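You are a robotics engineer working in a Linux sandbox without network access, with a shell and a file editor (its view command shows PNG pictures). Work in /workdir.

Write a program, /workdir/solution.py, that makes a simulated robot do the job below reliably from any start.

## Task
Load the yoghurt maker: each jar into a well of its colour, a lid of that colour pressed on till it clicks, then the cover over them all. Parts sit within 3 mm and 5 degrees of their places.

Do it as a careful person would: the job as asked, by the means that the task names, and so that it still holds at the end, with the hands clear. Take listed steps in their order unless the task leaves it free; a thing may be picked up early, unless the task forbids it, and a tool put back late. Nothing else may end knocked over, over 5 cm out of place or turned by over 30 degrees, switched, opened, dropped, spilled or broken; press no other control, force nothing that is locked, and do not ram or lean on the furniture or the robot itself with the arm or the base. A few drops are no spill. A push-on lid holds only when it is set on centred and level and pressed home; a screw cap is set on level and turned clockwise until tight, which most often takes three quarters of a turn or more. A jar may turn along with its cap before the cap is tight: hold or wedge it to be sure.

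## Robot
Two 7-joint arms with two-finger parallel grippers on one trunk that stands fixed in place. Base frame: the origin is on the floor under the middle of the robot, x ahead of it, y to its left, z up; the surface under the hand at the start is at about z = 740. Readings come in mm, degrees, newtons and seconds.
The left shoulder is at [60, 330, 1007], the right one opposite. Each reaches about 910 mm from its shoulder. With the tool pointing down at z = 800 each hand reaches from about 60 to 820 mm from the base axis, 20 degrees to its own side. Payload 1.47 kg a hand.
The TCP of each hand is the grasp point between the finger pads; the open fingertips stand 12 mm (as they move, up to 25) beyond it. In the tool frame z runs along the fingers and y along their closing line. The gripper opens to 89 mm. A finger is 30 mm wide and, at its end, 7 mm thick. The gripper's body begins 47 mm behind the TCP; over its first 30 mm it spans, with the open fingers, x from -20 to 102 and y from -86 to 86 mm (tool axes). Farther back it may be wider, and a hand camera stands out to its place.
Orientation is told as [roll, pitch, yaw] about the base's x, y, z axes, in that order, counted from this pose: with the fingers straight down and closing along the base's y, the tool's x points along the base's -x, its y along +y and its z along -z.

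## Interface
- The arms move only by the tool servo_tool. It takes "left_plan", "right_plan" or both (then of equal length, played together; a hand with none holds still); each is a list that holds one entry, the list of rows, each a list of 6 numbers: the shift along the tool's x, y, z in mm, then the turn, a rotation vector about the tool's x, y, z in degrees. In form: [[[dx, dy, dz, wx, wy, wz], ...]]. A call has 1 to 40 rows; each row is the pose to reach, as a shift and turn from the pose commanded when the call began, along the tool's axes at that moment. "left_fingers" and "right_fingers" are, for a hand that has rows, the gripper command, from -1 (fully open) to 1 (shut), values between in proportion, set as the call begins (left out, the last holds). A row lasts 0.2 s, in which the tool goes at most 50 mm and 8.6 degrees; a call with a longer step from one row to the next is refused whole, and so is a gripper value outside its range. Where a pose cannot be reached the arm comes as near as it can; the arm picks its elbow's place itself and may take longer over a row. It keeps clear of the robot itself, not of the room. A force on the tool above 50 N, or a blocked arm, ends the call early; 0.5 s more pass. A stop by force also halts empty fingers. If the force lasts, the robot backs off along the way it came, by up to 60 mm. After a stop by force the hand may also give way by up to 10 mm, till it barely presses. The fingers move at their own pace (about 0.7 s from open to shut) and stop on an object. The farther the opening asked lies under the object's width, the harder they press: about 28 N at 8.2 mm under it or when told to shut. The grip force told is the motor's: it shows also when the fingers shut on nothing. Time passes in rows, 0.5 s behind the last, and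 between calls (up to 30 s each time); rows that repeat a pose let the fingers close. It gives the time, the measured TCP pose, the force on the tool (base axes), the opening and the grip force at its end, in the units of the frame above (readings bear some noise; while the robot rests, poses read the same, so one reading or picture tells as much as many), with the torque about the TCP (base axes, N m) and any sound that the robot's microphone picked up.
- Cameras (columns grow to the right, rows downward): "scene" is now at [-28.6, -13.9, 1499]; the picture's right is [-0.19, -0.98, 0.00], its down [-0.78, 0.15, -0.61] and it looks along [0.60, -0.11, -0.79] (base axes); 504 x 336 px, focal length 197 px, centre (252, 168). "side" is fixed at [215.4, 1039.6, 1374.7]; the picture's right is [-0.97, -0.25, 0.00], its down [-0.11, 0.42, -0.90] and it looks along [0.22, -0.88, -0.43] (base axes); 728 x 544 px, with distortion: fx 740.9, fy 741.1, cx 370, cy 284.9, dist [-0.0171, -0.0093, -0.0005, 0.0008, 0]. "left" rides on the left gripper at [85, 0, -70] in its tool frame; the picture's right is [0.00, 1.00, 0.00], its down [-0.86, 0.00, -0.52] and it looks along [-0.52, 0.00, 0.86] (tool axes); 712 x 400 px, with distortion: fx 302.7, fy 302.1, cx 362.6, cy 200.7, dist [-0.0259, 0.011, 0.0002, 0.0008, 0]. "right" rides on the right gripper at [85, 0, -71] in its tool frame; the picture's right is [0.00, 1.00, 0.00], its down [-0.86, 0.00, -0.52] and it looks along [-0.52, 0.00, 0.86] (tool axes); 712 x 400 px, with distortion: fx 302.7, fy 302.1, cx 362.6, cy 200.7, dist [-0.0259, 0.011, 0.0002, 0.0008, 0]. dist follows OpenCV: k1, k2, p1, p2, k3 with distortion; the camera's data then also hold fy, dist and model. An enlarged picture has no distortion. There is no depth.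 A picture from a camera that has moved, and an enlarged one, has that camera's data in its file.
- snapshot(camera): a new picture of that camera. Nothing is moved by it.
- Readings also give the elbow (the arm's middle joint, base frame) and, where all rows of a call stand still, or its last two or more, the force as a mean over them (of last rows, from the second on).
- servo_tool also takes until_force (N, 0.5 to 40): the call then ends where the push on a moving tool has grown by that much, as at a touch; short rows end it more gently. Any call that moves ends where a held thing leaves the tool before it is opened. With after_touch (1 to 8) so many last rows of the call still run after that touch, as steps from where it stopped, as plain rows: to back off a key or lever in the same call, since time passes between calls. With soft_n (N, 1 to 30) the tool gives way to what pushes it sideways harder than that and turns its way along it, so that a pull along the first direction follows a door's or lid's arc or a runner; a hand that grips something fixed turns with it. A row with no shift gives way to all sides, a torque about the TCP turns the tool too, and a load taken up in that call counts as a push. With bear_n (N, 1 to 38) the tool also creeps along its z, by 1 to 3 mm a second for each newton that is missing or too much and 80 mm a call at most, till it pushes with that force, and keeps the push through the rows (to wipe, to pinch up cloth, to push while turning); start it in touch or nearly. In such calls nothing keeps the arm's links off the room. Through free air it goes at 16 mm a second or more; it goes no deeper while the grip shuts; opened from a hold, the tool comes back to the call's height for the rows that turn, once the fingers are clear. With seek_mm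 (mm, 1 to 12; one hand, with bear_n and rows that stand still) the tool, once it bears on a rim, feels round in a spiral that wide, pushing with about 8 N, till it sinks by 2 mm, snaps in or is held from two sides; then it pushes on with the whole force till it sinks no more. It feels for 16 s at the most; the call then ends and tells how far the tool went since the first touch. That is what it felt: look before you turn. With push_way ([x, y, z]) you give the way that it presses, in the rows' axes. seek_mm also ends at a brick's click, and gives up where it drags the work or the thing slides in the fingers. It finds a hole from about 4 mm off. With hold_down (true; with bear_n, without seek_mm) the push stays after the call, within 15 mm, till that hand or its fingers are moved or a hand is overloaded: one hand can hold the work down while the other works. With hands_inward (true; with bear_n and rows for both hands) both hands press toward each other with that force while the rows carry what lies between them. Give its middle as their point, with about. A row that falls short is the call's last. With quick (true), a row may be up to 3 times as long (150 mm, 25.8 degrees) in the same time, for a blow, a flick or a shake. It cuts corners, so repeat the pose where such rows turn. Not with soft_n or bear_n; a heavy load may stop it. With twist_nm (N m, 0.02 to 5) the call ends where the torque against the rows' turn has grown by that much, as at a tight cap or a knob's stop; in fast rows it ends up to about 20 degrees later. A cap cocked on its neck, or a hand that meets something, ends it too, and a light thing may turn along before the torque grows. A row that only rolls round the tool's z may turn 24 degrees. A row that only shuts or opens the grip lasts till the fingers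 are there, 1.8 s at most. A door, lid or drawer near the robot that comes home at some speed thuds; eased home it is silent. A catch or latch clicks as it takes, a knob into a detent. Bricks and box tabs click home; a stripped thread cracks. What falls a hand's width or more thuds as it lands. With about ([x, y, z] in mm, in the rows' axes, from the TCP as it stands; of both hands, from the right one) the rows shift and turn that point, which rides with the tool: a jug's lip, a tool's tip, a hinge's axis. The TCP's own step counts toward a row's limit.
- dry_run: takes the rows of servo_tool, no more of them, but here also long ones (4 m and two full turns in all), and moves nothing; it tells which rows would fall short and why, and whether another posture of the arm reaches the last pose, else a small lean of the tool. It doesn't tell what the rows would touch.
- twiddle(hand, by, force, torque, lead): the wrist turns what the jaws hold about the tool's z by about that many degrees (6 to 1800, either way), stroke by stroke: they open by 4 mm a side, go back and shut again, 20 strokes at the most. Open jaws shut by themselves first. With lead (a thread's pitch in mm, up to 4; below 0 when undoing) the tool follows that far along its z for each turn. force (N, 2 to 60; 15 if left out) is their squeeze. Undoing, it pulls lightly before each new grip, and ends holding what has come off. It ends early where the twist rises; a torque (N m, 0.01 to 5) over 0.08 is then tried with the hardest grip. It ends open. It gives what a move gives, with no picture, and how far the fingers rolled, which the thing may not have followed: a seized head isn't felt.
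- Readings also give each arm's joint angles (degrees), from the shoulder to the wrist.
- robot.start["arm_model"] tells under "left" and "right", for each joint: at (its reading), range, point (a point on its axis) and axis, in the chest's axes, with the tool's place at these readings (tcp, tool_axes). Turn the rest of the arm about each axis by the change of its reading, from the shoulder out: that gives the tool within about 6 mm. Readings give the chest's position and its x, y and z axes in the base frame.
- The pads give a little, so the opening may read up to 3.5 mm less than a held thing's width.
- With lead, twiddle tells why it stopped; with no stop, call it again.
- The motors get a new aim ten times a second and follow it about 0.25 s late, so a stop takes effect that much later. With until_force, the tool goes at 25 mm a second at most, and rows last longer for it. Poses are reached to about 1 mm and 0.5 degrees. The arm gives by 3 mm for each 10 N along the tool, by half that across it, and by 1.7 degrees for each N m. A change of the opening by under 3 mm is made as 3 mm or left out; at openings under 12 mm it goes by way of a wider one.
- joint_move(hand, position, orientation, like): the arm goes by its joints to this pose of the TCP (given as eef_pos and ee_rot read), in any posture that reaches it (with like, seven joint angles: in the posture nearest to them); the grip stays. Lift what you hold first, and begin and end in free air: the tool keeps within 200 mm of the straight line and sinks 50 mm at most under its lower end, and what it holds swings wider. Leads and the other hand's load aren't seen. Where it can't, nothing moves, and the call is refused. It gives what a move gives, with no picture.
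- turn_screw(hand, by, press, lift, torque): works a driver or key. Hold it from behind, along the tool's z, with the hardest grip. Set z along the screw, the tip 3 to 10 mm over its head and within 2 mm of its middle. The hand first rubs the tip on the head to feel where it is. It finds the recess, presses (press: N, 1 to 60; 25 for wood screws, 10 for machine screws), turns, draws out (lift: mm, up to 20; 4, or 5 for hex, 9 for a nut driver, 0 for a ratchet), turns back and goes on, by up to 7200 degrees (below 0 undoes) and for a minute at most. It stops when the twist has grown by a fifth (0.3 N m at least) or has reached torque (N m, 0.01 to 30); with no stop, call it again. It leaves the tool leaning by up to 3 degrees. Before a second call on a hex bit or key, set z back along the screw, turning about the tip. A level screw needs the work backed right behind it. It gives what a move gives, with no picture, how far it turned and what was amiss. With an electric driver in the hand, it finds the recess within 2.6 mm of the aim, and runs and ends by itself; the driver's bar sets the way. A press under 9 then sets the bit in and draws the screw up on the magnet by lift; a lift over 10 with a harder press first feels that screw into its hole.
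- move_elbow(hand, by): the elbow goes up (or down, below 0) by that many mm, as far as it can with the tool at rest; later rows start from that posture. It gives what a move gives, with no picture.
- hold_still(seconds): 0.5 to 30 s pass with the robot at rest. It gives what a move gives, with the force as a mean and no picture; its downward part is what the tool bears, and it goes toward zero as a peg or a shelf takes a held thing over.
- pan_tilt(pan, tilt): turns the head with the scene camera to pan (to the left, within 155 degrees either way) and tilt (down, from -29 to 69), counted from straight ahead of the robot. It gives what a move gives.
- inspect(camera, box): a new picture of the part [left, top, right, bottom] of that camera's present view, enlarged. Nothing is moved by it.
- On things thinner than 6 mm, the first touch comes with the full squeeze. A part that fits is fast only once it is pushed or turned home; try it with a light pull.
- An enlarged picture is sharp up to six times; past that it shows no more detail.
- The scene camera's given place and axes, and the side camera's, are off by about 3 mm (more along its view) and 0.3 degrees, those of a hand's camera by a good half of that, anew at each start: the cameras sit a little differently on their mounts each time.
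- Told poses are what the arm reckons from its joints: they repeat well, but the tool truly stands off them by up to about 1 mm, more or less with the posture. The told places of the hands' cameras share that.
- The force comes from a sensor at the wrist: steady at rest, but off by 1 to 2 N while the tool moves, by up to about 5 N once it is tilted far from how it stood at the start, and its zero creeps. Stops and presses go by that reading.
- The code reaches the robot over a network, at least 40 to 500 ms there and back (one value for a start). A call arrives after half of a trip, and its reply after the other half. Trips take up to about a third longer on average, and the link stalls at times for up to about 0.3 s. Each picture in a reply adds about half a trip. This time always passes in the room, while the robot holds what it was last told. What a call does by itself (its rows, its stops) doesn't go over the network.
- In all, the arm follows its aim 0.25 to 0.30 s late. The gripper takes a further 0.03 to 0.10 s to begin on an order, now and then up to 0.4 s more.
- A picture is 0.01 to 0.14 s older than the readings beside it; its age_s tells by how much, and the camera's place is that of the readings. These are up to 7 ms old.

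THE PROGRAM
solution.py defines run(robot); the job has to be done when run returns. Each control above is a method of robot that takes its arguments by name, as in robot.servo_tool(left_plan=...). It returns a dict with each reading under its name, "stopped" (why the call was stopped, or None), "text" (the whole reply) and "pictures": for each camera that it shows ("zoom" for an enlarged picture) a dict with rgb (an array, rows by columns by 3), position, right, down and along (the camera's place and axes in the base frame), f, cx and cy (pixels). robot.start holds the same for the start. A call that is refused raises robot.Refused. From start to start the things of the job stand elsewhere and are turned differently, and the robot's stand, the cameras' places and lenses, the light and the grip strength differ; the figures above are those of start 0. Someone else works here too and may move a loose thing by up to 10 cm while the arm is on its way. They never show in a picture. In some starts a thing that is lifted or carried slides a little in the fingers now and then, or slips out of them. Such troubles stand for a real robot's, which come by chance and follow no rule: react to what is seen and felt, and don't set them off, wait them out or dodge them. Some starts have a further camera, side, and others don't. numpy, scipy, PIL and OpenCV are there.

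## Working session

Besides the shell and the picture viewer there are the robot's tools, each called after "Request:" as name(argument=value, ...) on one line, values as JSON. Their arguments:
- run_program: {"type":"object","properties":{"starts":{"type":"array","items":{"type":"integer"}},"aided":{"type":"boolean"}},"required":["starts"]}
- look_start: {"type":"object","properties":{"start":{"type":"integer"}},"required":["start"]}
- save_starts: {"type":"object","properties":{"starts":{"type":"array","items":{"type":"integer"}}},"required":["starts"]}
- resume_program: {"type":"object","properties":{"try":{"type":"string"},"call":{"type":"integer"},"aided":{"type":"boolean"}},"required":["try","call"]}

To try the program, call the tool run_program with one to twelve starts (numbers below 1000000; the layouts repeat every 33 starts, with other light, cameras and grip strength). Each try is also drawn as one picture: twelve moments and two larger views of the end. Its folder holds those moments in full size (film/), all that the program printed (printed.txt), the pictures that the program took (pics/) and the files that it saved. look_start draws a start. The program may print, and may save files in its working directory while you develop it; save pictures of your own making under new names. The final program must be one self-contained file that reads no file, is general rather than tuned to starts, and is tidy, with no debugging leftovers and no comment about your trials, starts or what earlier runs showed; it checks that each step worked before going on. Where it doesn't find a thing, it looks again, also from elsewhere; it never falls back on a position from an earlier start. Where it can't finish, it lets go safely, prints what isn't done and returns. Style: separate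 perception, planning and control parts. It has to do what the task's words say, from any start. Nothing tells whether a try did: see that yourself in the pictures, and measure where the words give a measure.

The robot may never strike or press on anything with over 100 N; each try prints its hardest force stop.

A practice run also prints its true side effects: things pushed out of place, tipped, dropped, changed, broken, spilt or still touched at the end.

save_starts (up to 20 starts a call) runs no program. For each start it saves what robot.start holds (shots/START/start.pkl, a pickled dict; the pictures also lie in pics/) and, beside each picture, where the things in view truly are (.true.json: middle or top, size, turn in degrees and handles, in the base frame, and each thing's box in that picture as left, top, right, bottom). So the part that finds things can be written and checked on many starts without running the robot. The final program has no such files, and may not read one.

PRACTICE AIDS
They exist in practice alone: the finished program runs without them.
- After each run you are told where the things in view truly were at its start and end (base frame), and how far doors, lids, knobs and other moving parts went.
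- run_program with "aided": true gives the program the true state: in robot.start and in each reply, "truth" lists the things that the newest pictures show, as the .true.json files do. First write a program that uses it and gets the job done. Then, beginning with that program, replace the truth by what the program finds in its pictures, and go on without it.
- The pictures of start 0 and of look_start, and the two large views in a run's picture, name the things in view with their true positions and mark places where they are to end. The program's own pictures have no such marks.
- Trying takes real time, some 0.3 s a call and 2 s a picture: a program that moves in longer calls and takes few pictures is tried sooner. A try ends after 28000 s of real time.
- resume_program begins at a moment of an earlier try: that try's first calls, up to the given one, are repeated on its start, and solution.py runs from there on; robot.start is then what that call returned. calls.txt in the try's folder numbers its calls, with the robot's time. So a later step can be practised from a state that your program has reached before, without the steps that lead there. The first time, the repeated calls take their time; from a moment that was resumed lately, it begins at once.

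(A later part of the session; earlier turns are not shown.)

```bash
cd /workdir && cat src/2_planning.py
```

```text
# ======================================================================================
# Planning: which part next, with which hand, held how, and along which way
# A pose is [x, y, z, heading, tilt] of the TCP, see attitude().
# ======================================================================================

TILTS = np.arange(-15.0, 56.0, 5.0)
TURNS = np.arange(-110.0, 111.0, 5.0)          # headings, counted from the arm's own direction
MAX_TILT = {"jar": 55.0, "lid": 40.0, "cover": 45.0}
MAX_SEATING_TILT = {"jar": 35.0, "lid": 35.0, "cover": 45.0}
LIFT = {"jar": 85.0, "lid": 45.0, "cover": 120.0}   # rise over a spot that must be in reach
NO_WAY = 1000.0
STAGING_COST = 9.0
WRIST_R = 50.0


class Reach:
    """An arm's reach, from the lengths in the robot's own arm model."""

    def __init__(self, model, chest):
        points = np.array(model["point"])
        self.shoulder = points[0] + chest
        self.length = np.linalg.norm(points[3] - points[0]) + np.linalg.norm(points[4] - points[3])
        to_tcp = np.array(model["tcp"]) - points[4]
        self.tool = abs(to_tcp @ model["axis"][6])
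        self.offset = np.sqrt(to_tcp @ to_tcp - self.tool ** 2)

    def wrist(self, tcp, axes):
        z = axes[..., 2]
        out = tcp - self.tool * z - self.shoulder
        across = out - (out * z).sum(-1, keepdims=True) * z
        return self.shoulder + out - self.offset * unit(across)

    def spare(self, tcp, axes):
        """How much farther the arm could stretch."""
        return self.length - np.linalg.norm(self.wrist(tcp, axes) - self.shoulder, axis=-1)

    def direction(self, point):
        return np.degrees(np.arctan2(point[1] - self.shoulder[1], point[0] - self.shoulder[0]))


def box_points(low, high, spacing):
    """Points on a box's faces."""
    axes = [np.linspace(a, b, int(np.ceil((b - a) / spacing)) + 1) for a, b in zip(low, high)]
    grid = np.stack(np.meshgrid(*axes), axis=-1).reshape(-1, 3)
    return grid[(np.isclose(grid, low) | np.isclose(grid, high)).any(axis=1)]


@functools.lru_cache(maxsize=None)
def hand_points(opening, spacing):
    """Points on the hand's surface, in the tool frame."""
    boxes = [*finger_boxes(opening),
             ((-20, -45, -77), (20, 45, -47)), ((-30, -opening / 2 - 30, -92), (30, opening / 2 + 30, -77)),
             ((-38, -52, -150), (38, 52, -92)), ((-56, -17, -125), (-30, 17, -77)),
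             ((-38, -38, -285), (38, 38, -150))]
    points = [box_points(low, high, spacing if i < 4 else max(spacing, 7 if i < 11 else 13))
              for i, (low, high) in enumerate(boxes)]
    camera = box_points((-14, -14, -14), (14, 14, 14), 7)
    points.append(Rotation.from_euler("y", -31, degrees=True).apply(camera) + (91.5, 0, -82))
    points.append(np.linspace((88, 0, -80), (38, 0, -111), 6))
    return np.vstack(points)


def grasp_offset(kind, tilt):
    """Where the underside of a part lies in the tool frame when it is held at that tilt."""
    sin, cos = np.sin(np.radians(tilt)), np.cos(np.radians(tilt))
    along = float(np.clip(-tilt / 4.5, -8, 8))      # the part's axis crosses the fingertips here
    corner = ((FINGER_HALF_WIDTH - FINGER_CORNER_R) * abs(sin) + along * sin
              + FINGER_CORNER_R * (1 - cos))
    height = {"jar": 29.0, "lid": 2.2 + corner, "cover": COVER_H + 3.0 + corner}[kind]
    return np.array([along - height * sin, 0, fingertip(GRIP_WIDTH[kind]) + height * cos])


def holding_pose(base, offset, heading, tilt):
    """The pose that puts the point `offset` of the tool frame at `base`."""
    return np.array([*(base - attitude(heading, tilt) @ offset), heading, tilt])


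def raised(pose, by):
    return pose + [0, 0, by, 0, 0]


def column_gaps(points, columns):
    """Distance of each point (rows) from each column (last axis); below 0 inside it."""
    out = np.hypot(points[..., 0, None] - columns[:, 0], points[..., 1, None] - columns[:, 1])
    out -= columns[:, 2]
    over = points[..., 2, None] - columns[:, 4]
    return np.where((out > 0) & (over > 0), np.hypot(out, over), np.maximum(out, over))


def penalty(value, least, ample, weight):
    """0 where the value is ample, `weight` where it is the least allowed, NO_WAY under that."""
    return np.where(value < least, NO_WAY, weight * np.clip((ample - value) / (ample - least), 0, 1) ** 2)


class Stances:
    """The ways (tilt by heading) for one hand to hold a part at one spot, with their costs.

    `fixed` columns are always in the way; `others` only when cost() is told so.
    """

    def __init__(self, reach, room, kind, base, seating, fixed, others=(), barred=()):
        self.headings = reach.direction(base) + TURNS
        others = np.reshape(others, (-1, 5))
        columns = np.vstack([others, fixed])
        gaps = np.full((len(TILTS), len(TURNS), len(columns)), 15.0)
        self.own = np.full(gaps.shape[:2], NO_WAY)
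        opening = GRIP_WIDTH[kind] + (RELEASE_GAP if seating else APPROACH_GAP[kind])
        limit = (MAX_SEATING_TILT if seating else MAX_TILT)[kind]
        for i, tilt in enumerate(TILTS[TILTS <= limit]):
            axes = attitude(self.headings, tilt)
            tcp = base - axes @ grasp_offset(kind, tilt)
            spare = np.minimum(reach.spare(tcp, axes), reach.spare(tcp + LIFT[kind] * UP, axes) + 4)
            ok = np.flatnonzero(spare > 0)
            if not len(ok):
                continue
            axes, tcp = axes[ok], tcp[ok]
            wrist = reach.wrist(tcp, axes)
            coarse = hand_points(opening, 12) @ axes.transpose(0, 2, 1) + tcp[:, None]
            space = np.minimum(room.clearance(coarse).min(axis=1), room.clearance(wrist) - WRIST_R)
            self.own[i, ok] = (penalty(spare[ok], 10, 40, 4) + penalty(space, 5, 25, 12)
                               + (tilt / (25 if tilt > 0 else 10)) ** 2 + (TURNS[ok] / 80) ** 2)
            local = hand_points(opening, 4)
            height = tcp[0, 2] + local @ axes[0, 2]
            points = local @ axes.transpose(0, 2, 1) + tcp[:, None]
            for k, column in enumerate(columns):
                low = height < column[4] + 15
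                extent = flat_distance(points[0, low], base).max() if low.any() else -1e3
                gap = column_gaps(wrist, column[None])[:, 0] - WRIST_R
                if flat_distance(column, base) < extent + column[2] + 15:
                    gap = np.minimum(gap, column_gaps(points[:, low], column[None]).min(axis=(1, 2)))
                gaps[i, ok, k] = np.minimum(gap, 15)
        for point, heading, tilt in barred:
            if flat_distance(point, base) < 15:
                self.own[np.ix_(abs(TILTS - tilt) < 3, abs(self.headings - heading) < 13)] = NO_WAY
        self.gaps = gaps[..., :len(others)]
        self.fixed_gap = gaps[..., len(others):].min(axis=-1)

    def costs(self, present=()):
        gap = self.fixed_gap
        if np.any(present):
            gap = np.minimum(gap, self.gaps[..., present].min(axis=-1))
        return self.own + penalty(gap, 2.5, 10, 8)

    def heading(self, tilt_index, present=()):
        return self.headings[self.costs(present)[tilt_index].argmin()]


@dataclass
class Transfer:
    """One hand takes a part and sets it into `seat`, or down at `spot` to be taken anew."""
    side: str
    part: Part
    tilt: float
    pick_heading: float
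    place_heading: float
    seat: Seat = None
    spot: np.ndarray = None


class Planner:
    def __init__(self, reaches):
        self.reaches = reaches
        self.barred = {side: [] for side in SIDES}

    def bar(self, side, point, heading, tilt):
        """Rule out a stance that the arm turned out not to manage."""
        self.barred[side].append((point.copy(), heading, tilt))

    def stances(self, world, kind, base, seating, fixed, others=()):
        return {side: Stances(reach, world.room, kind, base, seating, fixed, others, self.barred[side])
                for side, reach in self.reaches.items()}

    def next_transfer(self, world, kind, parts):
        """The first step of the cheapest order in which to seat these parts, or None.

        Parts still lying about and parts already seated both hem the hand in, so the order
        matters; all orders are searched.
        """
        seats = world.maker.vacant(kind)
        places = [world.maker.part_in(seat) for seat in seats]
        fixed = world.columns(without=parts)
        others = [p.columns()[0] for p in parts + places]
        table = [self.stances(world, kind, p.base, p in places, fixed, others) for p in parts + places]
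        count = len(parts)

        @functools.lru_cache(maxsize=None)
        def by_tilt(index, present):
            mask = np.array(present)
            return np.array([table[index][side].costs(mask).min(axis=1) for side in SIDES])

        def options(present):
            for i in np.flatnonzero(present[:count]):
                lifted = present[:i] + (False,) + present[i + 1:]
                for j in range(count, len(present)):
                    if not present[j] and places[j - count].colour == parts[i].colour:
                        pick, place = by_tilt(i, lifted), by_tilt(j, lifted)
                        crowding = 0.1 * sum(present[:count])
                        staged = (pick.min() + place.min() + crowding
                                  + STAGING_COST * (1 + 3 * parts[i].times_staged))
                        rest = remaining(lifted[:j] + (True,) + lifted[j + 1:])
                        late = 2.0 * parts[i].setbacks * sum(lifted[:count])
                        for cost, direct in (((pick + place).min(), True), (staged, False)):
                            yield cost + rest + late, cost, i, j, lifted, direct

        @functools.lru_cache(maxsize=None)
        def remaining(present):
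            return min((option[0] for option in options(present)), default=0.0)

        for _, cost, i, j, lifted, direct in sorted(options((True,) * count + (False,) * len(seats))):
            if cost >= NO_WAY:
                continue
            mask = np.array(lifted)
            if direct:
                total = by_tilt(i, lifted) + by_tilt(j, lifted)
                hand, t = np.unravel_index(total.argmin(), total.shape)
                side = SIDES[hand]
                return Transfer(side, parts[i], TILTS[t], table[i][side].heading(t, mask),
                                table[j][side].heading(t, mask), seat=seats[j - count])
            transfer = self.staging(world, parts[i], table[i], mask, by_tilt(i, lifted), by_tilt(j, lifted))
            if transfer:
                return transfer
        return None

    def staging(self, world, part, pick_stances, mask, pick, place):
        """A transfer to a free spot of the table from which the part can then be seated."""
        fixed = world.columns(without=[part])
        best_cost, best = NO_WAY, None
        for spot in self.free_spots(world, part):
            stances = self.stances(world, part.kind, spot, False, fixed)
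            there = np.array([stances[side].costs().min(axis=1) for side in SIDES])
            first = pick + there
            cost = first.min() + (there + place).min()
            if cost < best_cost:
                hand, t = np.unravel_index(first.argmin(), first.shape)
                side = SIDES[hand]
                best_cost, best = cost, Transfer(side, part, TILTS[t], pick_stances[side].heading(t, mask),
                                                 stances[side].heading(t), spot=spot)
        return best

    def free_spots(self, world, part, most=10):
        """Roomy spots among those where parts have stood, the handiest for both arms first."""
        known = np.array(world.known_table)[:, :2]
        grid = np.mgrid[known[:, 0].min():known[:, 0].max():10, known[:, 1].min():known[:, 1].max():10]
        grid = grid.reshape(2, -1).T
        faces = ConvexHull(known).equations
        grid = grid[(grid @ faces[:, :2].T + faces[:, 2] < 0).all(axis=1)]
        spots = np.column_stack([grid, np.full(len(grid), world.table_z)])
        space = column_gaps(spots, world.columns(without=[part])).min(axis=1) - RADIUS[part.kind]
        far = np.max([flat_distance(spots, reach.shoulder) for reach in self.reaches.values()], axis=0)
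        merit = np.minimum(space, 45) - 0.3 * np.maximum(far - 620, 0) - 0.02 * flat_distance(spots, part.base)
        chosen = []
        for index in np.argsort(-merit):
            if space[index] > 14 and all(flat_distance(spots[index], s) > 35 for s in chosen):
                chosen.append(spots[index])
                if len(chosen) == most:
                    break
        return chosen

    def route(self, world, side, start, goal, opening, grip=None):
        """Poses that lead from start to goal over everything: up, across and down, or None."""
        reach = self.reaches[side]
        points = hand_points(round(opening), 12)
        if grip:
            rim = RADIUS[grip.part.kind] * level(np.arange(0, 360, 10.0)) @ attitude(0, grip.tilt)
            points = np.vstack([points, grip.offset + rim])
        columns = world.columns(without=[grip.part] if grip else [])

        def survey(poses):
            axes = attitude(poses[:, 3], poses[:, 4])
            cloud = points @ axes.transpose(0, 2, 1) + poses[:, None, :3]
            wrist = reach.wrist(poses[:, :3], axes)
            over = np.minimum(column_gaps(cloud, columns).min(axis=(1, 2)), cloud[..., 2].min(axis=1) - world.table_z)
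            space = np.minimum(world.room.clearance(cloud).min(axis=1), world.room.clearance(wrist) - WRIST_R)
            return over, space, reach.spare(poses[:, :3], axes)

        for pulled_in in (0, 80):
            for height in np.arange(max(min(start[2], goal[2]), min(goal[2], start[2] + LIFT[grip.part.kind]) if grip else 0), world.table_z + 360, 8.0):
                first, last = raised(start, max(height - start[2], 0)), raised(goal, max(height - goal[2], 0))
                middle = (first + last) / 2
                middle[:3] -= pulled_in * level(reach.direction(middle))
                over, space, spare = survey(np.vstack([np.linspace(first, middle, 14), np.linspace(middle, last, 14)]))
                if (over.min() > 16 and spare.min() > min(4, spare[0] - 1)
                        and space.min() > min(20, space[0] - 2, space[-1] - 2)):
                    return [first, middle, last, goal] if pulled_in else [first, last, goal]
        return None
```

```bash
cd /workdir && cat src/3a_arm.py src/3b_job.py dev/rec.py
```

```text
# ======================================================================================
# Control: moving the arms, and checking each step
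# ======================================================================================

BRISK, GENTLE, CAREFUL, CREEP = (40.0, 7.5), (24.0, 5.5), (4.0, 2.0), (1.2, 1.0)   # mm, degrees a row
MAX_ROWS, MAX_TURN = 40, 120.0       # of one call
SETTLING_ROWS = 2
SHUT = 0.0


class Setback(Exception):
    """A step did not go as planned; the table has to be looked over again."""


class OutOfReach(Setback):
    """The arm did not get to the pose that it was sent to."""


class Arm:
    """One arm and its camera. Rows count from the commanded pose, so that is tracked (`aim`)."""

    def __init__(self, robot, side):
        self.robot, self.side, self.grip = robot, side, None
        self.reach = Reach(robot.start["arm_model"][side], np.array(robot.start["chest position"]))
        self.read(robot.start)
        self.camera = Camera(robot.start["pictures"][side], self.position, self.axes)
        self.aim = self.position, self.axes
        outward = 1 if side == "left" else -1
        self.heading = self.reach.direction(self.position) + outward * robot.start[f"{side}_joint angles"][6]
        self.rest = np.array([*(self.reach.shoulder + (300, 90 * outward, 70)), 0, 0])

    def read(self, reply):
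        self.position = np.array(reply[f"{self.side}_eef_pos"], float)
        turned = Rotation.from_euler("xyz", reply[f"{self.side}_ee_rot"], degrees=True)
        self.axes = turned.as_matrix() @ np.diag([-1.0, 1.0, -1.0])
        self.force = np.array(reply[f"{self.side}_force"], float)
        self.opening = reply[f"{self.side}_opening"]
        self.sounds = " ".join(line for line in reply["text"].splitlines() if line.startswith("heard"))

    @property
    def pose(self):
        """The commanded pose; its heading counts on past a half turn, as the wrist does."""
        position, (x, y, z) = self.aim[0], self.aim[1].T
        turned = (np.degrees(np.arctan2(y[0], -y[1])) - self.heading + 180) % 360 - 180
        return np.array([*position, self.heading + turned, np.degrees(np.arctan2(x[2], -z[2]))])

    def picture(self):
        return self.robot.snapshot(camera=self.side)["pictures"][self.side]

    def look(self):
        """A view from here, with the arm at rest and free. Later moves count from its pose."""
        view = View(self.picture(), self.camera, self.opening)
        self.aim = view.tool_position, view.tool_axes
        return view

    def calls(self, poses, pace):
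        """The way through these poses, cut into rows and those into calls."""
        last, rows = self.pose, []
        for pose in poses:
            steps = max(np.linalg.norm(pose[:3] - last[:3]) / pace[0],
                        np.linalg.norm(pose[3:] - last[3:]) / pace[1])
            if steps > 0.02 or not rows:
                rows += [*np.linspace(last, pose, int(steps) + 2)[1:], *[pose] * SETTLING_ROWS]
            last = pose
        start, call = self.pose, []
        for row in rows:
            if len(call) == MAX_ROWS or abs(row[3] - start[3]) > MAX_TURN:
                yield np.array(call)
                start, call = call[-1], []
            call.append(row)
        yield np.array(call)

    def send(self, poses, opening=None, **options):
        """One servo call; returns why it was stopped, or None."""
        position, axes = self.aim
        attitudes = attitude(poses[:, 3], poses[:, 4])
        turns = Rotation.from_matrix(axes.T @ attitudes).as_rotvec(degrees=True)
        options[f"{self.side}_plan"] = [np.hstack([(poses[:, :3] - position) @ axes, turns]).tolist()]
        if opening is not None:
            options[f"{self.side}_fingers"] = float(np.clip(1 - 2 * opening / FULL_OPENING, -1, 1))
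        reply = self.robot.servo_tool(**options)
        self.read(reply)
        self.heading = poses[-1, 3]
        self.aim = (self.position, self.axes) if reply["stopped"] else (poses[-1, :3], attitudes[-1])
        if self.grip and self.opening < GRIP_WIDTH[self.grip.part.kind] - 8:
            part, self.grip = self.grip.part, None
            raise Setback(f"the {part} slipped out of the fingers")
        return reply["stopped"]

    def lags(self):
        """Whether the tool stands well off its aim; if so the aim is taken back to the tool."""
        angle = Rotation.from_matrix(self.axes.T @ self.aim[1]).magnitude()
        if np.linalg.norm(self.position - self.aim[0]) < 4 and np.degrees(angle) < 2:
            return False
        self.aim = self.position, self.axes
        return True

    def move(self, poses, pace, opening=None):
        """Go through the poses, in free air."""
        for call in self.calls(poses, pace):
            stopped = self.send(call, opening)
            if stopped:
                raise Setback(f"the {self.side} arm was stopped: {stopped}")
        if self.lags():
            raise OutOfReach(f"the {self.side} arm fell short of its goal")

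    def feel(self, pose, pace, force):
        """Go toward the pose till something pushes back with that force; returns whether it did."""
        return any(self.send(call, until_force=force) for call in self.calls([pose], pace))

    def set_fingers(self, opening):
        self.send(np.array([self.pose] * 4), opening)


# Viewpoints (x, y, tilt) for looking the table over; neighbours of one tilt make stereo pairs.
SURVEY_HEIGHT = 1075.0
SURVEY = {"left": [(620, 300, 40), (620, 190, 40), (620, 10, 40), (520, 10, 20), (520, 190, 20), (520, 300, 20)],
          "right": [(620, -450, 40), (620, -330, 40), (620, -190, 40), (520, -190, 20), (520, -430, 20)]}
SURVEY_SHIFTS = [(0, 0, 0), (50, -55, 15), (-45, 60, 30)]      # to look again from elsewhere

HOVER = {"jar": 50.0, "lid": 40.0, "cover": 42.0}              # over the grasp, for a closer look
# Heights of a part's underside over its seat: from where on it has to be in line, and how
# high it may come to rest and still be in.
ENTRY = {"jar": RIM_H - DECK_H, "lid": JAR_H - LID_SEAT, "cover": DECK_H - LEDGE_H}
SEATED = {"jar": 4.0, "lid": 5.5, "cover": 4.0}
SEATING_FORCE = {"jar": 9.0, "lid": 7.0, "cover": 7.0}
NUDGES = [(0, 0), (0.0, 0.01), (1.3, 0), (-1.3, 0), (0, 1.3), (0, -1.3)]
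TOUCH_FORCE, MAX_PRESS = 6.0, 44.0
MAX_FRUITLESS = 2


class Job:
    def __init__(self, robot):
        self.arms = {side: Arm(robot, side) for side in SIDES}
        self.planner = Planner({side: arm.reach for side, arm in self.arms.items()})
        self.world = None

    # ---- The whole job ----

    def do(self):
        """Load the maker as far as that can be done."""
        fruitless = 0
        while fruitless < MAX_FRUITLESS:
            left_to_do = self.undone()
            try:
                self.clear_hands()
                self.survey()
                for kind in ("jar", "lid", "cover"):
                    self.fill(kind)
                return
            except Setback as setback:
                note(f"Setback: {setback}")
            fruitless = fruitless + 1 if self.undone() == left_to_do else 0

    def fill(self, kind):
        """Seat all parts of one kind."""
        while self.world.maker.vacant(kind):
            parts = [part for part in self.world.loose if part.kind == kind]
            transfer = self.planner.next_transfer(self.world, kind, parts)
            if not transfer:
                raise Setback(f"no {kind} for the places left is in sight and in reach")
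            arm = self.arms[transfer.side]
            for other in self.arms.values():
                if other is not arm:
                    self.park(other)
            try:
                self.pick(arm, transfer)
                if transfer.seat:
                    self.seat(arm, transfer.seat, transfer.place_heading)
                else:
                    transfer.part.times_staged += 1
                    self.set_down(arm, transfer.spot, transfer.place_heading)
            except Setback:
                transfer.part.setbacks += 1
                raise

    def undone(self):
        if not self.world:
            return ["the yoghurt maker was not found"]
        return [f"the {seat} is not in place" for seats in self.world.maker.seats.values()
                for seat in seats if not seat.filled]

    # ---- Getting about ----

    def travel(self, arm, goal, opening=None):
        """Take the hand, with what it holds, over everything to the goal."""
        route = self.planner.route(self.world, arm.side, arm.pose, goal, max(opening or 0, arm.opening), arm.grip)
        if not route:
            raise OutOfReach(f"the {arm.side} hand has no free way")
        if np.linalg.norm(route[0] - arm.pose) > 1:
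            arm.move(route[:1], GENTLE if arm.grip else BRISK)
        arm.move(route[1:], GENTLE if arm.grip else BRISK, opening)

    def approach(self, arm, goal, point, opening=None):
        """Travel to a stance over that point; if the arm can't manage it, rule it out."""
        try:
            self.travel(arm, goal, opening)
        except OutOfReach:
            self.planner.bar(arm.side, point, goal[3], goal[4])
            raise

    def park(self, arm):
        if np.linalg.norm(arm.pose - arm.rest) < 5:
            return
        route = self.world and self.planner.route(self.world, arm.side, arm.pose, arm.rest, arm.opening)
        arm.move(route or [raised(arm.pose, max(arm.rest[2] - arm.pose[2], 0)), arm.rest], BRISK)

    def clear_hands(self):
        """Set down whatever is held and take both hands out of the way."""
        for arm in self.arms.values():
            if arm.grip:
                self.set_down(arm, arm.grip.part.base, arm.grip.heading)
        for arm in self.arms.values():
            self.park(arm)

    # ---- Looking the table over ----

    def look_round(self, shift):
        """Views from above the table, and the pairs of them that suit stereo."""
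        views, pairs = [], []
        for side, viewpoints in SURVEY.items():
            arm, pictures = self.arms[side], []
            for x, y, tilt in viewpoints:
                arm.move([np.array([*np.add((x, y, SURVEY_HEIGHT), shift), 0, tilt])], BRISK, FULL_OPENING)
                pictures.append(arm.picture())
            arm.move([arm.rest], BRISK)
            if not self.world:
                arm.camera.calibrate(pictures)
            own = [View(picture, arm.camera, FULL_OPENING) for picture in pictures]
            pairs += [(own[i], own[i + 1]) for i in range(len(own) - 1) if viewpoints[i][2] == viewpoints[i + 1][2]]
            views += own
        return views, pairs

    def survey(self):
        """Find the maker, the loose parts and the room; look from elsewhere for what is missing."""
        views, pairs, world = [], [], None
        for shift in SURVEY_SHIFTS:
            more_views, more_pairs = self.look_round(shift)
            views, pairs = views + more_views, pairs + more_pairs
            maker = find_maker(views, self.world and self.world.maker)
            if maker:
                world = World(maker, find_parts(views, maker))
                if not world.missing():
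                    break
        if not world:
            raise Setback("the yoghurt maker is not in sight")
        world.take_over(self.world)
        world.room = world.room or map_room(pairs, world)
        self.world = world

    # ---- Taking and setting down ----

    def locate(self, arm, part):
        """Bring the places of the part and of its neighbours up to date from a closer look."""
        view, found = arm.look(), False
        for other in self.world.loose:
            if other is part or other.kind != "cover" and flat_distance(other.base, part.base) < 130:
                fit = fit_part([view], other, self.world.columns(without=[other]))
                if fit.holds(0.3 if other.kind == "cover" else 0.5, 20):
                    other.base, found = np.array([*fit.origin[:2], other.base[2]]), found or other is part
        if not found:
            raise Setback(f"the {part} is no longer where it was")

    def pick(self, arm, transfer):
        part, heading, tilt = transfer.part, transfer.pick_heading, transfer.tilt
        offset, width = grasp_offset(part.kind, tilt), GRIP_WIDTH[part.kind]

        def grasp(height=0.0):
            return raised(holding_pose(part.base, offset, heading, tilt), height)

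        self.approach(arm, grasp(HOVER[part.kind]), part.base, width + APPROACH_GAP[part.kind])
        self.locate(arm, part)
        arm.move([grasp(HOVER[part.kind] - 4)], CAREFUL)
        if arm.feel(grasp(), CAREFUL, TOUCH_FORCE) and arm.position[2] > grasp(3)[2]:
            arm.move([raised(arm.pose, 20)], CAREFUL)
            self.planner.bar(arm.side, part.base, heading, tilt)
            raise Setback(f"something is in the fingers' way to the {part}")
        self.locate(arm, part)
        if flat_distance(grasp(), arm.pose) > 1.5:
            arm.move([grasp()], CAREFUL)
        arm.set_fingers(SHUT)
        if abs(arm.opening - width) > 4:
            arm.set_fingers(width + APPROACH_GAP[part.kind])
            raise Setback(f"the fingers did not close on the {part}")
        arm.grip = Grip(part, offset, tilt, heading)
        self.check_grip(arm, arm.look())

    def check_grip(self, arm, view):
        """See where the held part sits now; it may have slid or swung in the fingers."""
        grip = arm.grip
        fit = fit_grip(view, grip, 9, True)
        if not fit.holds(0.35):
            return
        up = fit.axes[:, 2] @ view.tool_axes
        tilt = np.degrees(np.arctan2(up[0], -up[2]))
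        grip.offset = (fit.origin - view.tool_position) @ view.tool_axes
        if abs(tilt - grip.tilt) > 2.5:
            grip.tilt = tilt
        else:
            grip.offset = (fit_grip(view, grip, 2, False).origin - view.tool_position) @ view.tool_axes

    def height_over(self, arm, base):
        """How high the held part's underside is over that place."""
        return (arm.position + arm.axes @ arm.grip.offset - base)[2]

    def release(self, arm):
        """Let go and rise clear of the part."""
        kind, arm.grip = arm.grip.part.kind, None
        arm.set_fingers(GRIP_WIDTH[kind] + RELEASE_GAP)
        arm.move([raised(arm.pose, 12)], CAREFUL)
        arm.move([raised(arm.pose, HOVER[kind] - 12)], GENTLE)

    def set_down(self, arm, spot, heading):
        """Stand the held part on the table."""
        grip = arm.grip
        self.approach(arm, raised(holding_pose(spot, grip.offset, heading, grip.tilt), HOVER[grip.part.kind]), spot)
        self.check_grip(arm, arm.look())
        standing = holding_pose(spot, grip.offset, heading, grip.tilt)
        if not arm.feel(raised(standing, 5), CAREFUL, TOUCH_FORCE):
            arm.feel(raised(standing, -8), CREEP, TOUCH_FORCE)
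        if self.height_over(arm, spot) > 6:
            arm.move([raised(arm.pose, 15)], CAREFUL)
            raise Setback(f"something is in the way of setting the {grip.part} down")
        grip.part.base = np.array(spot)
        self.release(arm)

    # ---- Seating ----

    def line_up(self, arm, seat, heading, nudge=(0, 0)):
        """Look at the held part and its seat in one picture; returns the pose that seats it."""
        view, grip, maker = arm.look(), arm.grip, self.world.maker
        self.check_grip(arm, view)
        held = Part(grip.part.kind, grip.part.colour, view.from_tool(grip.offset))
        hiding = [] if seat.kind == "cover" else held.columns()
        if not refit_maker([view], maker, hiding + [p.columns()[0] for p in self.world.loose if p is not grip.part]):
            raise Setback("the yoghurt maker is no longer where it was")
        if seat.kind == "lid":
            refit_jar([view], maker, maker.seats["jar"][seat.well], hiding)
        return holding_pose(maker.place(seat) + (*nudge, 0), grip.offset, heading, grip.tilt)

    def seat(self, arm, seat, heading):
        """Carry the held part to its seat, put it in and see that it sits there."""
        grip, maker, kind = arm.grip, self.world.maker, seat.kind
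        tops = [column[4] for part in maker.contents() for column in part.columns()]
        high = max(tops + [maker.base[2] + RIM_H]) - maker.place(seat)[2] + 18
        seated = holding_pose(maker.place(seat), grip.offset, heading, grip.tilt)
        self.approach(arm, raised(seated, high), maker.place(seat))
        seated = self.line_up(arm, seat, heading)
        arm.move([raised(seated, high - 4)], CAREFUL)
        if arm.feel(raised(seated, ENTRY[kind] + 5), CAREFUL, TOUCH_FORCE):
            arm.move([raised(arm.pose, 15)], CAREFUL)
            raise Setback(f"something is in the way to the place of the {seat}")
        for nudge in NUDGES:
            seated = self.line_up(arm, seat, heading, nudge)
            arm.move([raised(seated, ENTRY[kind] + 3)], CREEP)
            touched = arm.feel(raised(seated, -10), CREEP, SEATING_FORCE[kind])
            note("seat", str(seat), touched, self.height_over(arm, maker.place(seat)), arm.force, quiet=nudge is NUDGES[0])
            if touched and self.height_over(arm, maker.place(seat)) < SEATED[kind]:
                break
            arm.move([np.array([*arm.pose[:2], seated[2] + ENTRY[kind] + 5, *seated[3:]])], CAREFUL)
        else:
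            raise Setback(f"the {seat} does not go in")
        if kind == "lid":
            self.press_home(arm, seat)
        self.release(arm)
        self.world.loose.remove(grip.part)
        seat.filled = True
        self.confirm(arm, seat)

    def press_home(self, arm, seat):
        """Push the held lid down, harder and harder, till it clicks."""
        start = arm.pose
        for depth in range(6, 44, 4):
            if "snap" in arm.sounds or "click" in arm.sounds or arm.force[2] > MAX_PRESS - 5:
                break
            arm.send(np.linspace(arm.pose, raised(start, -depth), 5)[1:])
        clicked = "snap" in arm.sounds or "click" in arm.sounds
        note("press", clicked, arm.force, arm.position - start[:3])
        arm.send(np.linspace(arm.pose, raised(start, -1), 7)[1:])
        if not clicked:
            raise Setback(f"the {seat} does not click")

    def confirm(self, arm, seat):
        view, maker = arm.look(), self.world.maker
        refit_maker([view], maker)
        if seat.kind == "jar":
            refit_jar([view], maker, seat)


def note(*what, quiet=False):
    ROBOT.note(*what)
    if not quiet: print(*[np.round(w, 1) if isinstance(w, (np.ndarray, float)) else w for w in what])


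def run(robot):
    global ROBOT
    robot = ROBOT = Recorder(robot)
    job = Job(robot)
    try:
        job.do()
        job.clear_hands()
    finally:
        robot.save()
    for line in job.undone():
        print(f"Not done: {line}")


import pickle, time
class Recorder:
    """Development only: logs every reply (pictures without pixels)."""
    def __init__(self, robot):
        self.robot, self.start, self.log = robot, robot.start, []
        self.Refused = robot.Refused
        self.keep('start', {}, robot.start)
    def keep(self, name, kw, reply):
        r = dict(reply)
        r['pictures'] = {c: {k: v for k, v in p.items() if k != 'rgb'} for c, p in reply.get('pictures', {}).items()}
        self.log.append((name, kw, r))
    def __getattr__(self, name):
        def call(**kw):
            reply = getattr(self.robot, name)(**kw)
            self.keep(name, kw, reply)
            return reply
        return call
    def note(self, *what):
        self.log.append(('note', {}, what))
    def save(self):
        pickle.dump(self.log, open('log.pkl', 'wb'))
```

```bash
cd /workdir && cat dev/ds.py dev/lg.py dev/slip.py && ls runs | tail -20 && python3 dev/lg.py 013_start1 | sed -n 150,260p
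```

```text
"""dataset loading for development"""
import glob,pickle,os,sys,time,json
os.chdir('/workdir')
for f in sorted(glob.glob('src/[012]*.py')): exec(compile(open(f).read(),f,'exec'))
np.set_printoptions(precision=2,suppress=True,linewidth=190)
COL={'blueberry':'blue','maple':'yellow','strawberry':'red'}
def rot(rpy): return Rotation.from_euler('xyz',rpy,degrees=True).as_matrix()@np.diag([-1.,1,-1])
def kind_of(t):
    k=t['name'].split(); return k[-1],('' if k[-1] in('cover','maker') else COL.get(k[0],k[0]))
def load(run,cal=True):
    """list of hand views (with .truth,.side,.notes,.file) in order, start pictures first"""
    L=pickle.load(open(run+'/log.pkl','rb')); files=sorted((f for f in glob.glob(run+'/pics/*.png') if '/000_' not in f),key=lambda f:int(f.split('/')[-1].split('_')[0]))
    raw=[]; last=L[0][2]; notes=[]
    cams={s:Camera(last['pictures'][s],np.array(last[s+'_eef_pos']),rot(last[s+'_ee_rot'])) for s in SIDES}
    def mk(side,pic,f,r):
        raw.append((side,dict(pic,rgb=cv2.imread(f)[:,:,::-1]),f,r.get('truth'),list(notes),last[side+'_opening'])); notes.clear()
    for s in SIDES: mk(s,last['pictures'][s],f'{run}/pics/000_{s}.png',last)
    i=0
    for n,k,r in L[1:]:
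        if n=='note': notes.append(r); continue
        if 'left_eef_pos' in r: last=r
        if n in('snapshot','inspect'):
            if k['camera'] in SIDES and n=='snapshot': mk(k['camera'],r['pictures'][k['camera']],files[i],r)
            i+=1
    if cal:
        for s in SIDES: cams[s].calibrate([r[1] for r in raw if r[0]==s and r[5]>88][:4])
    out=[]
    for side,pic,f,truth,notes,o in raw:
        v=View(pic,cams[side],o); v.side,v.file,v.truth,v.notes,v.pic,v.camera=side,f,truth,notes,pic,cams[side]; out.append(v)
    return out
def truth0(run):
    from g4 import truth
    n=int(run.split('start')[1])%33; os.chdir('dev'); T=truth(n); os.chdir('..'); return T
def draw(v,E,box=None,sc=2,ok=None,im=None):
    l,t,r,b=box or (0,0,712,400)
    if im is None: im=cv2.resize(v.rgb[t:b,l:r,::-1].astype(np.uint8),None,fx=sc,fy=sc,interpolation=cv2.INTER_CUBIC)
    for e in E:
        P=e.points if hasattr(e,'points') else e
        for u in (v.project(P)+.5-[l,t])*sc-.5: cv2.circle(im,(int(round(u[0])),int(round(u[1]))),1,(0,255,0),-1)
    return im
sys.path.insert(0,'/workdir/dev')
def tpart(t):
    k,c=kind_of(t); ce=np.array(t['centre'],float); h={'jar':32,'lid':7.3,'cover':56}[k]
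    return Part(k,c,ce-[0,0,h])
def num(v): return int(v.file.split('/')[-1].split('_')[0])
def tmaker(v,m0):
    m=[t for t in v.truth if kind_of(t)[0]=='maker']
    if not m: return None
    base=np.array(m[0]['centre'],float); base[2]=740
    mk=Maker(base,m0.yaw,m0.colours)
    for t in v.truth:
        k,c=kind_of(t)
        if k in('jar','lid','cover'):
            p=tpart(t)
            for s in mk.seats[k]:
                if np.linalg.norm(mk.place(s)-p.base)<4: s.filled=True
    return mk
_cache={}
def loaded(run):
    if run not in _cache:
        _cache.clear(); V=load(run); _cache[run]=V,find_maker([v for v in V[2:13]])
    return _cache[run]
def cases(run,kind):
    """views in which a part of that kind is held"""
    V,m0=loaded(run)
    for v in V:
        if abs(v.opening-GRIP_WIDTH[kind])>1.5: continue
        T=[t for t in v.truth if kind_of(t)[0]==kind]
        if not T: continue
        t=min(T,key=lambda t:np.linalg.norm(np.array(t['centre'])-v.tool_position))
        if np.linalg.norm(np.array(t['centre'])-v.tool_position)>(40 if kind!='cover' else 90): continue
        yield v,t,tpart(t),tmaker(v,m0)
def sheet(ims,cols,out='dev/t.png'):
    ims=list(ims)
    while len(ims)%cols: ims.append(ims[0]*0)
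    cv2.imwrite(out,np.vstack([np.hstack(ims[i:i+cols]) for i in range(0,len(ims),cols)]))
def hand_frame(v):
    x,y,z=v.tool_axes.T; hd=unit(np.cross(UP,y)*(1,1,0)); hd=hd if hd@x>0 else -hd
    return np.degrees(np.arctan2(x[2],-z[2])),np.array([hd,np.cross(UP,hd),UP])
"""print a run's log compactly: lg.py run [from] [to]"""
import pickle,sys,glob,numpy as np
np.set_printoptions(precision=1,suppress=True,linewidth=200)
run=sys.argv[1]; a=int(sys.argv[2]) if len(sys.argv)>2 else 0; b=int(sys.argv[3]) if len(sys.argv)>3 else 10**6
L=pickle.load(open(run+'/log.pkl','rb')); files=sorted((f for f in glob.glob(run+'/pics/*.png') if '/000_' not in f),key=lambda f:int(f.split('/')[-1].split('_')[0])); pi=0; ci=0
for i,(n,k,r) in enumerate(L):
    if n not in('note','start'): ci+=1
    f=None
    if n in('snapshot','inspect'): f=files[pi].split('/')[-1] if pi<len(files) else '?'; pi+=1
    if not a<=ci<=b: continue
    if n=='note': print('   note',*[np.round(w,1) if isinstance(w,(np.ndarray,float)) else w for w in r]); continue
    if f: print(ci,n,k['camera'],f); continue
    s=k.get('hand') or ('left' if 'left_plan' in k else 'right')
    rows=k.get(s+'_plan',[[]])[0]
    extra={q:(round(v,2) if isinstance(v,float) else v) for q,v in k.items() if not q.endswith('_plan')}
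    heard=[l for l in r['text'].splitlines() if l.startswith('heard')]
    print(ci,n[:5],s[0],len(rows),extra,'t',r.get('time_s'),np.array(r[s+'_eef_pos']),np.array(r[s+'_ee_rot']),'F',np.array(r[s+'_force']),'o',r[s+'_opening'],'g',r[s+'_grip_force'],(r.get('stopped') or '')[:70],*heard)
import pickle,sys,numpy as np
for run in sys.argv[1:]:
    L=pickle.load(open(run+'/log.pkl','rb'))
    for i,l in enumerate(L):
        if l[0]=='note' and 'slipped' in l[2][0]:
            print(run,l[2][0]); kind='lid' if 'lid' in l[2][0] else 'jar' if 'jar' in l[2][0] else 'cover'
            j=i-1
            while L[j][0]!='servo_tool': j-=1
            s='left' if 'left_plan' in L[j][1] else 'right'
            k=j
            while not(L[k][0]=='servo_tool' and L[k][1].get(s+'_fingers')==1): k-=1
            p=np.array(L[k][2][s+'_eef_pos'])
            T=[t for t in L[k][2]['truth'] if t['name'].endswith(kind)]
            t0=min(T,key=lambda t:np.linalg.norm(np.array(t['centre'])-p)); others=[t['centre'] for t in T if t is not t0]
            for m in range(k,min(i+6,len(L))):
                if L[m][0]=='note': continue
                r=L[m][2]; T=[t for t in r.get('truth',[]) if t['name']==t0['name'] and all(np.linalg.norm(np.subtract(t['centre'],o))>3 for o in others)]
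                if L[m][0]=='servo_tool' or m>i: print('  ',r.get('time_s'),r.get(s+'_eef_pos'),r.get(s+'_opening'),r.get(s+'_grip_force'),[(t['centre'],t['tilt'],t['yaw']) for t in T],[x for x in r['text'].splitlines() if x.startswith('heard') or x.startswith('stopped')])
008_start13
008_start2
009_start104
009_start106
009_start111
009_start112
009_start116
009_start119
009_start120
009_start129
009_start131
009_start99
010_start99
011_start99
012_start99
013_start1
013_start2
013_start3
013_start4
014_start1Traceback (most recent call last):
  File "/workdir/dev/lg.py", line 5, in <module>
    L=pickle.load(open(run+'/log.pkl','rb')); files=sorted((f for f in glob.glob(run+'/pics/*.png') if '/000_' not in f),key=lambda f:int(f.split('/')[-1].split('_')[0])); pi=0; ci=0
                  ~~~~^^^^^^^^^^^^^^^^^^^^^
FileNotFoundError: [Errno 2] No such file or directory: '013_start1/log.pkl'
```

```bash
cd /workdir && python3 dev/lg.py runs/013_start1 | grep -n -E "snap'|heard|note" | head -40; python3 dev/lg.py runs/013_start1 | sed -n 205,260p | cut -c1-230
```

```text
45:   note seat blue jar of well 0 True 0.6 [-0.2  0.1  0.6]
66:   note seat red jar of well 1 True 1.2 [0.  0.1 0.6]
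87:   note seat yellow jar of well 6 True -1.4 [-0.3 -0.3  0.5]
108:   note seat red jar of well 5 True 2.1 [ 0.2 -0.1  0.3]
129:   note seat yellow jar of well 4 True 0.8 [ 0.1  0.2 -0.1]
149:   note seat blue jar of well 3 True 0.4 [-0.1  0.3 -0.1]
155:   note Setback: the left arm fell short of its goal
195:   note seat yellow jar of well 2 True -1.2 [ 0.2 -0.6  0.3]
215:   note seat red lid of well 5 True -0.3 [-0.3 -0.9  1. ]
218:208 servo r 4 {} t 384.4 [ 648.5 -162.2  857.3] [   0.1    0.5 -164. ] F [-8.  -3.7 18.8] o 56.0 g 27.1  heard: snap
219:   note press True [-8.  -3.7 18.8] [ 0.5  0.1 -1.5]
230:   note Setback: the yellow lid is no longer where it was
261:   note Setback: the blue lid is no longer where it was
292:   note Setback: the red lid is no longer where it was
196 servo r 4 {'right_fingers': 1.0} t 363.4 [464.4  74.  766. ] [   0.3   -0.1 -134.6] F [ 0.3 -0.1  1.7] o 56.0 g 27.7 
197 snapshot right 231_right.png
198 servo r 8 {} t 366.1 [463.2  74.  890.8] [   0.4   -0.1 -134.6] F [ 0.2 -0.6  0. ] o 56.0 g 27.6 
199 servo r 18 {} t 370.4 [ 645.7 -164.8  887.6] [   0.1    0.1 -164.1] F [ 0.5 -0.6 -0.1] o 56.0 g 28.0 
200 snapshot right 234_right.png
201 servo r 4 {} t 372.2 [ 647.1 -162.1  883.9] [   0.1    0.1 -164.1] F [ 0.4 -0.9  0.1] o 56.0 g 27.6 
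202 servo r 5 {'until_force': 6.0} t 373.9 [ 647.4 -162.1  874.5] [   0.1    0.1 -164.1] F [ 0.3 -0.5  0. ] o 56.0 g 28.0 
203 snapshot right 237_right.png
204 servo r 4 {} t 375.6 [ 647.4 -162.3  872.4] [   0.7    0.3 -164.1] F [ 0.3 -0.6 -0.1] o 56.0 g 27.9 
205 servo r 22 {'until_force': 7.0} t 379.9 [ 648.  -162.3  858.8] [   0.7    0.3 -164.1] F [-0.3 -0.9  1. ] o 56.0 g 28.1 stopped in row 19 (right hand): the force on the tool changed by as mu
   note seat red lid of well 5 True -0.3 [-0.3 -0.9  1. ]
206 servo r 4 {} t 381.4 [ 648.6 -162.2  858.6] [   0.2    0.5 -164.1] F [-1.9 -1.7  8. ] o 56.0 g 27.9 
207 servo r 4 {} t 382.9 [ 648.7 -162.1  858.4] [   0.2    0.4 -164.1] F [-5.9 -3.  14.4] o 56.0 g 28.1 
208 servo r 4 {} t 384.4 [ 648.5 -162.2  857.3] [   0.1    0.5 -164. ] F [-8.  -3.7 18.8] o 56.0 g 27.1  heard: snap
   note press True [-8.  -3.7 18.8] [ 0.5  0.1 -1.5]
209 servo r 6 {} t 386.2 [ 647.5 -161.9  856.8] [   0.1    0.2 -164.1] F [ 0.9 -1.1  0. ] o 56.0 g 28.0 
210 servo r 4 {'right_fingers': -0.44} t 387.9 [ 647.5 -162.   856.8] [   0.1    0.2 -164.1] F [ 0.6 -0.7  0. ] o 64.0 g 0.2 
211 servo r 6 {} t 389.8 [ 647.5 -162.3  869.8] [   0.1    0.2 -164.1] F [ 0.5 -0.5 -0.4] o 64.0 g 0.0 
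212 servo r 4 {} t 391.2 [ 647.6 -162.3  897.9] [   0.1    0.2 -164.1] F [ 0.2 -0.4 -0.2] o 64.0 g 0.1 
213 snapshot right 248_right.png
214 servo r 17 {'right_fingers': -0.55} t 398.6 [415.9 184.  804.5] [  -0.1    0.  -124.4] F [ 0.5 -0.8  0. ] o 68.8 g 0.0 
215 snapshot right 250_right.png
216 servo r 3 {} t 400.1 [413.8 185.1 801.7] [   0.6   -0.2 -124.4] F [ 0.4 -0.8  0. ] o 68.8 g 0.1 
217 servo r 12 {'until_force': 6.0} t 403.2 [414.5 183.9 765.5] [   0.6   -0.2 -124.4] F [ 0.3 -0.7  0.2] o 68.8 g 0.0 
218 snapshot right 254_right.png
   note Setback: the yellow lid is no longer where it was
219 servo r 22 {} t 408.5 [ 358.4 -420.6 1078.5] [  0.2   0.2 179.7] F [ 0.  -0.6 -0.1] o 69.1 g 0.0 
220 servo l 10 {'left_fingers': -1.0} t 411.2 [ 619.7  299.3 1075.9] [   0.6   39.9 -179.4] F [ 0.4  0.1 -1.6] o 88.8 g 0.0 
221 snapshot left 257_left.png
222 servo l 5 {'left_fingers': -1.0} t 413.1 [ 620.3  190.5 1076.1] [   0.    40.  -179.9] F [ 0.3  0.3 -1.7] o 88.8 g 0.1 
223 snapshot left 259_left.png
224 servo l 7 {'left_fingers': -1.0} t 415.4 [ 620.5   10.3 1077.5] [   0.1   40.3 -179.7] F [ 0.3  0.2 -1.9] o 88.8 g 0.2 
225 snapshot left 261_left.png
226 servo l 5 {'left_fingers': -1.0} t 417.2 [ 519.8    9.3 1077.2] [   0.2   20.2 -179.9] F [ 0.4  0.1 -0.8] o 88.8 g 0.0 
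227 snapshot left 263_left.png
228 servo l 7 {'left_fingers': -1.0} t 419.5 [ 519.8  190.2 1075.8] [   0.3   20.2 -179.8] F [ 0.1  0.1 -0.8] o 88.8 g 0.1 
229 snapshot left 265_left.png
230 servo l 5 {'left_fingers': -1.0} t 421.4 [ 519.9  300.5 1076.1] [   0.3   20.2 -179.8] F [ 0.4  0.1 -0.7] o 88.8 g 0.1 
231 snapshot left 268_left.png
232 servo l 7 {} t 423.6 [ 359.7  419.5 1076.8] [   0.     0.3 -179.9] F [0.  0.  0.1] o 88.8 g 0.1 
233 servo r 9 {'right_fingers': -1.0} t 426.3 [ 618.2 -451.7 1076.8] [   0.2   40.1 -180. ] F [ 0.2 -0.4  0.2] o 88.8 g 0.1 
234 snapshot right 271_right.png
235 servo r 6 {'right_fingers': -1.0} t 428.3 [ 618.  -331.8 1076.7] [  0.2  40.1 180. ] F [ 0.3 -0.4  0.6] o 88.8 g 0.0 
236 snapshot right 273_right.png
237 servo r 6 {'right_fingers': -1.0} t 430.4 [ 618.8 -191.4 1076.3] [   0.2   40.1 -180. ] F [ 0.  -0.6  0.2] o 88.8 g 0.0 
238 snapshot right 275_right.png
239 servo r 5 {'right_fingers': -1.0} t 432.3 [ 518.7 -191.  1076.2] [  0.2  20.2 179.9] F [ 0.3 -0.5  0.4] o 88.8 g 0.0 
240 snapshot right 277_right.png
241 servo r 9 {'right_fingers': -1.0} t 435.0 [ 518.2 -431.5 1076.5] [  0.2  20.2 179.9] F [ 0.2 -0.3  0.3] o 88.8 g 0.0 
242 snapshot right 279_right.png
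243 servo r 7 {} t 437.2 [ 358.3 -420.4 1078.6] [  0.1   0.3 179.8] F [ 0.5 -0.7 -0.2] o 88.8 g 0.1 
244 servo l 15 {'left_fingers': -0.55} t 446.1 [443.1  -8.8 810.6] [ -0.1  15.3 138.8] F [-0.1  0.2 -0.6] o 68.8 g 0.0 
245 snapshot left 283_left.png
246 servo l 4 {} t 447.7 [441.7  -9.7 803.8] [  0.6  15.1 138.4] F [ 0.1  0.1 -0.7] o 68.8 g 0.1 
247 servo l 12 {'until_force': 6.0} t 450.8 [441.7  -9.8 767.9] [  0.6  15.1 138.5] F [ 0.1  0.  -0.5] o 68.8 g 0.0 
248 snapshot left 286_left.png
```

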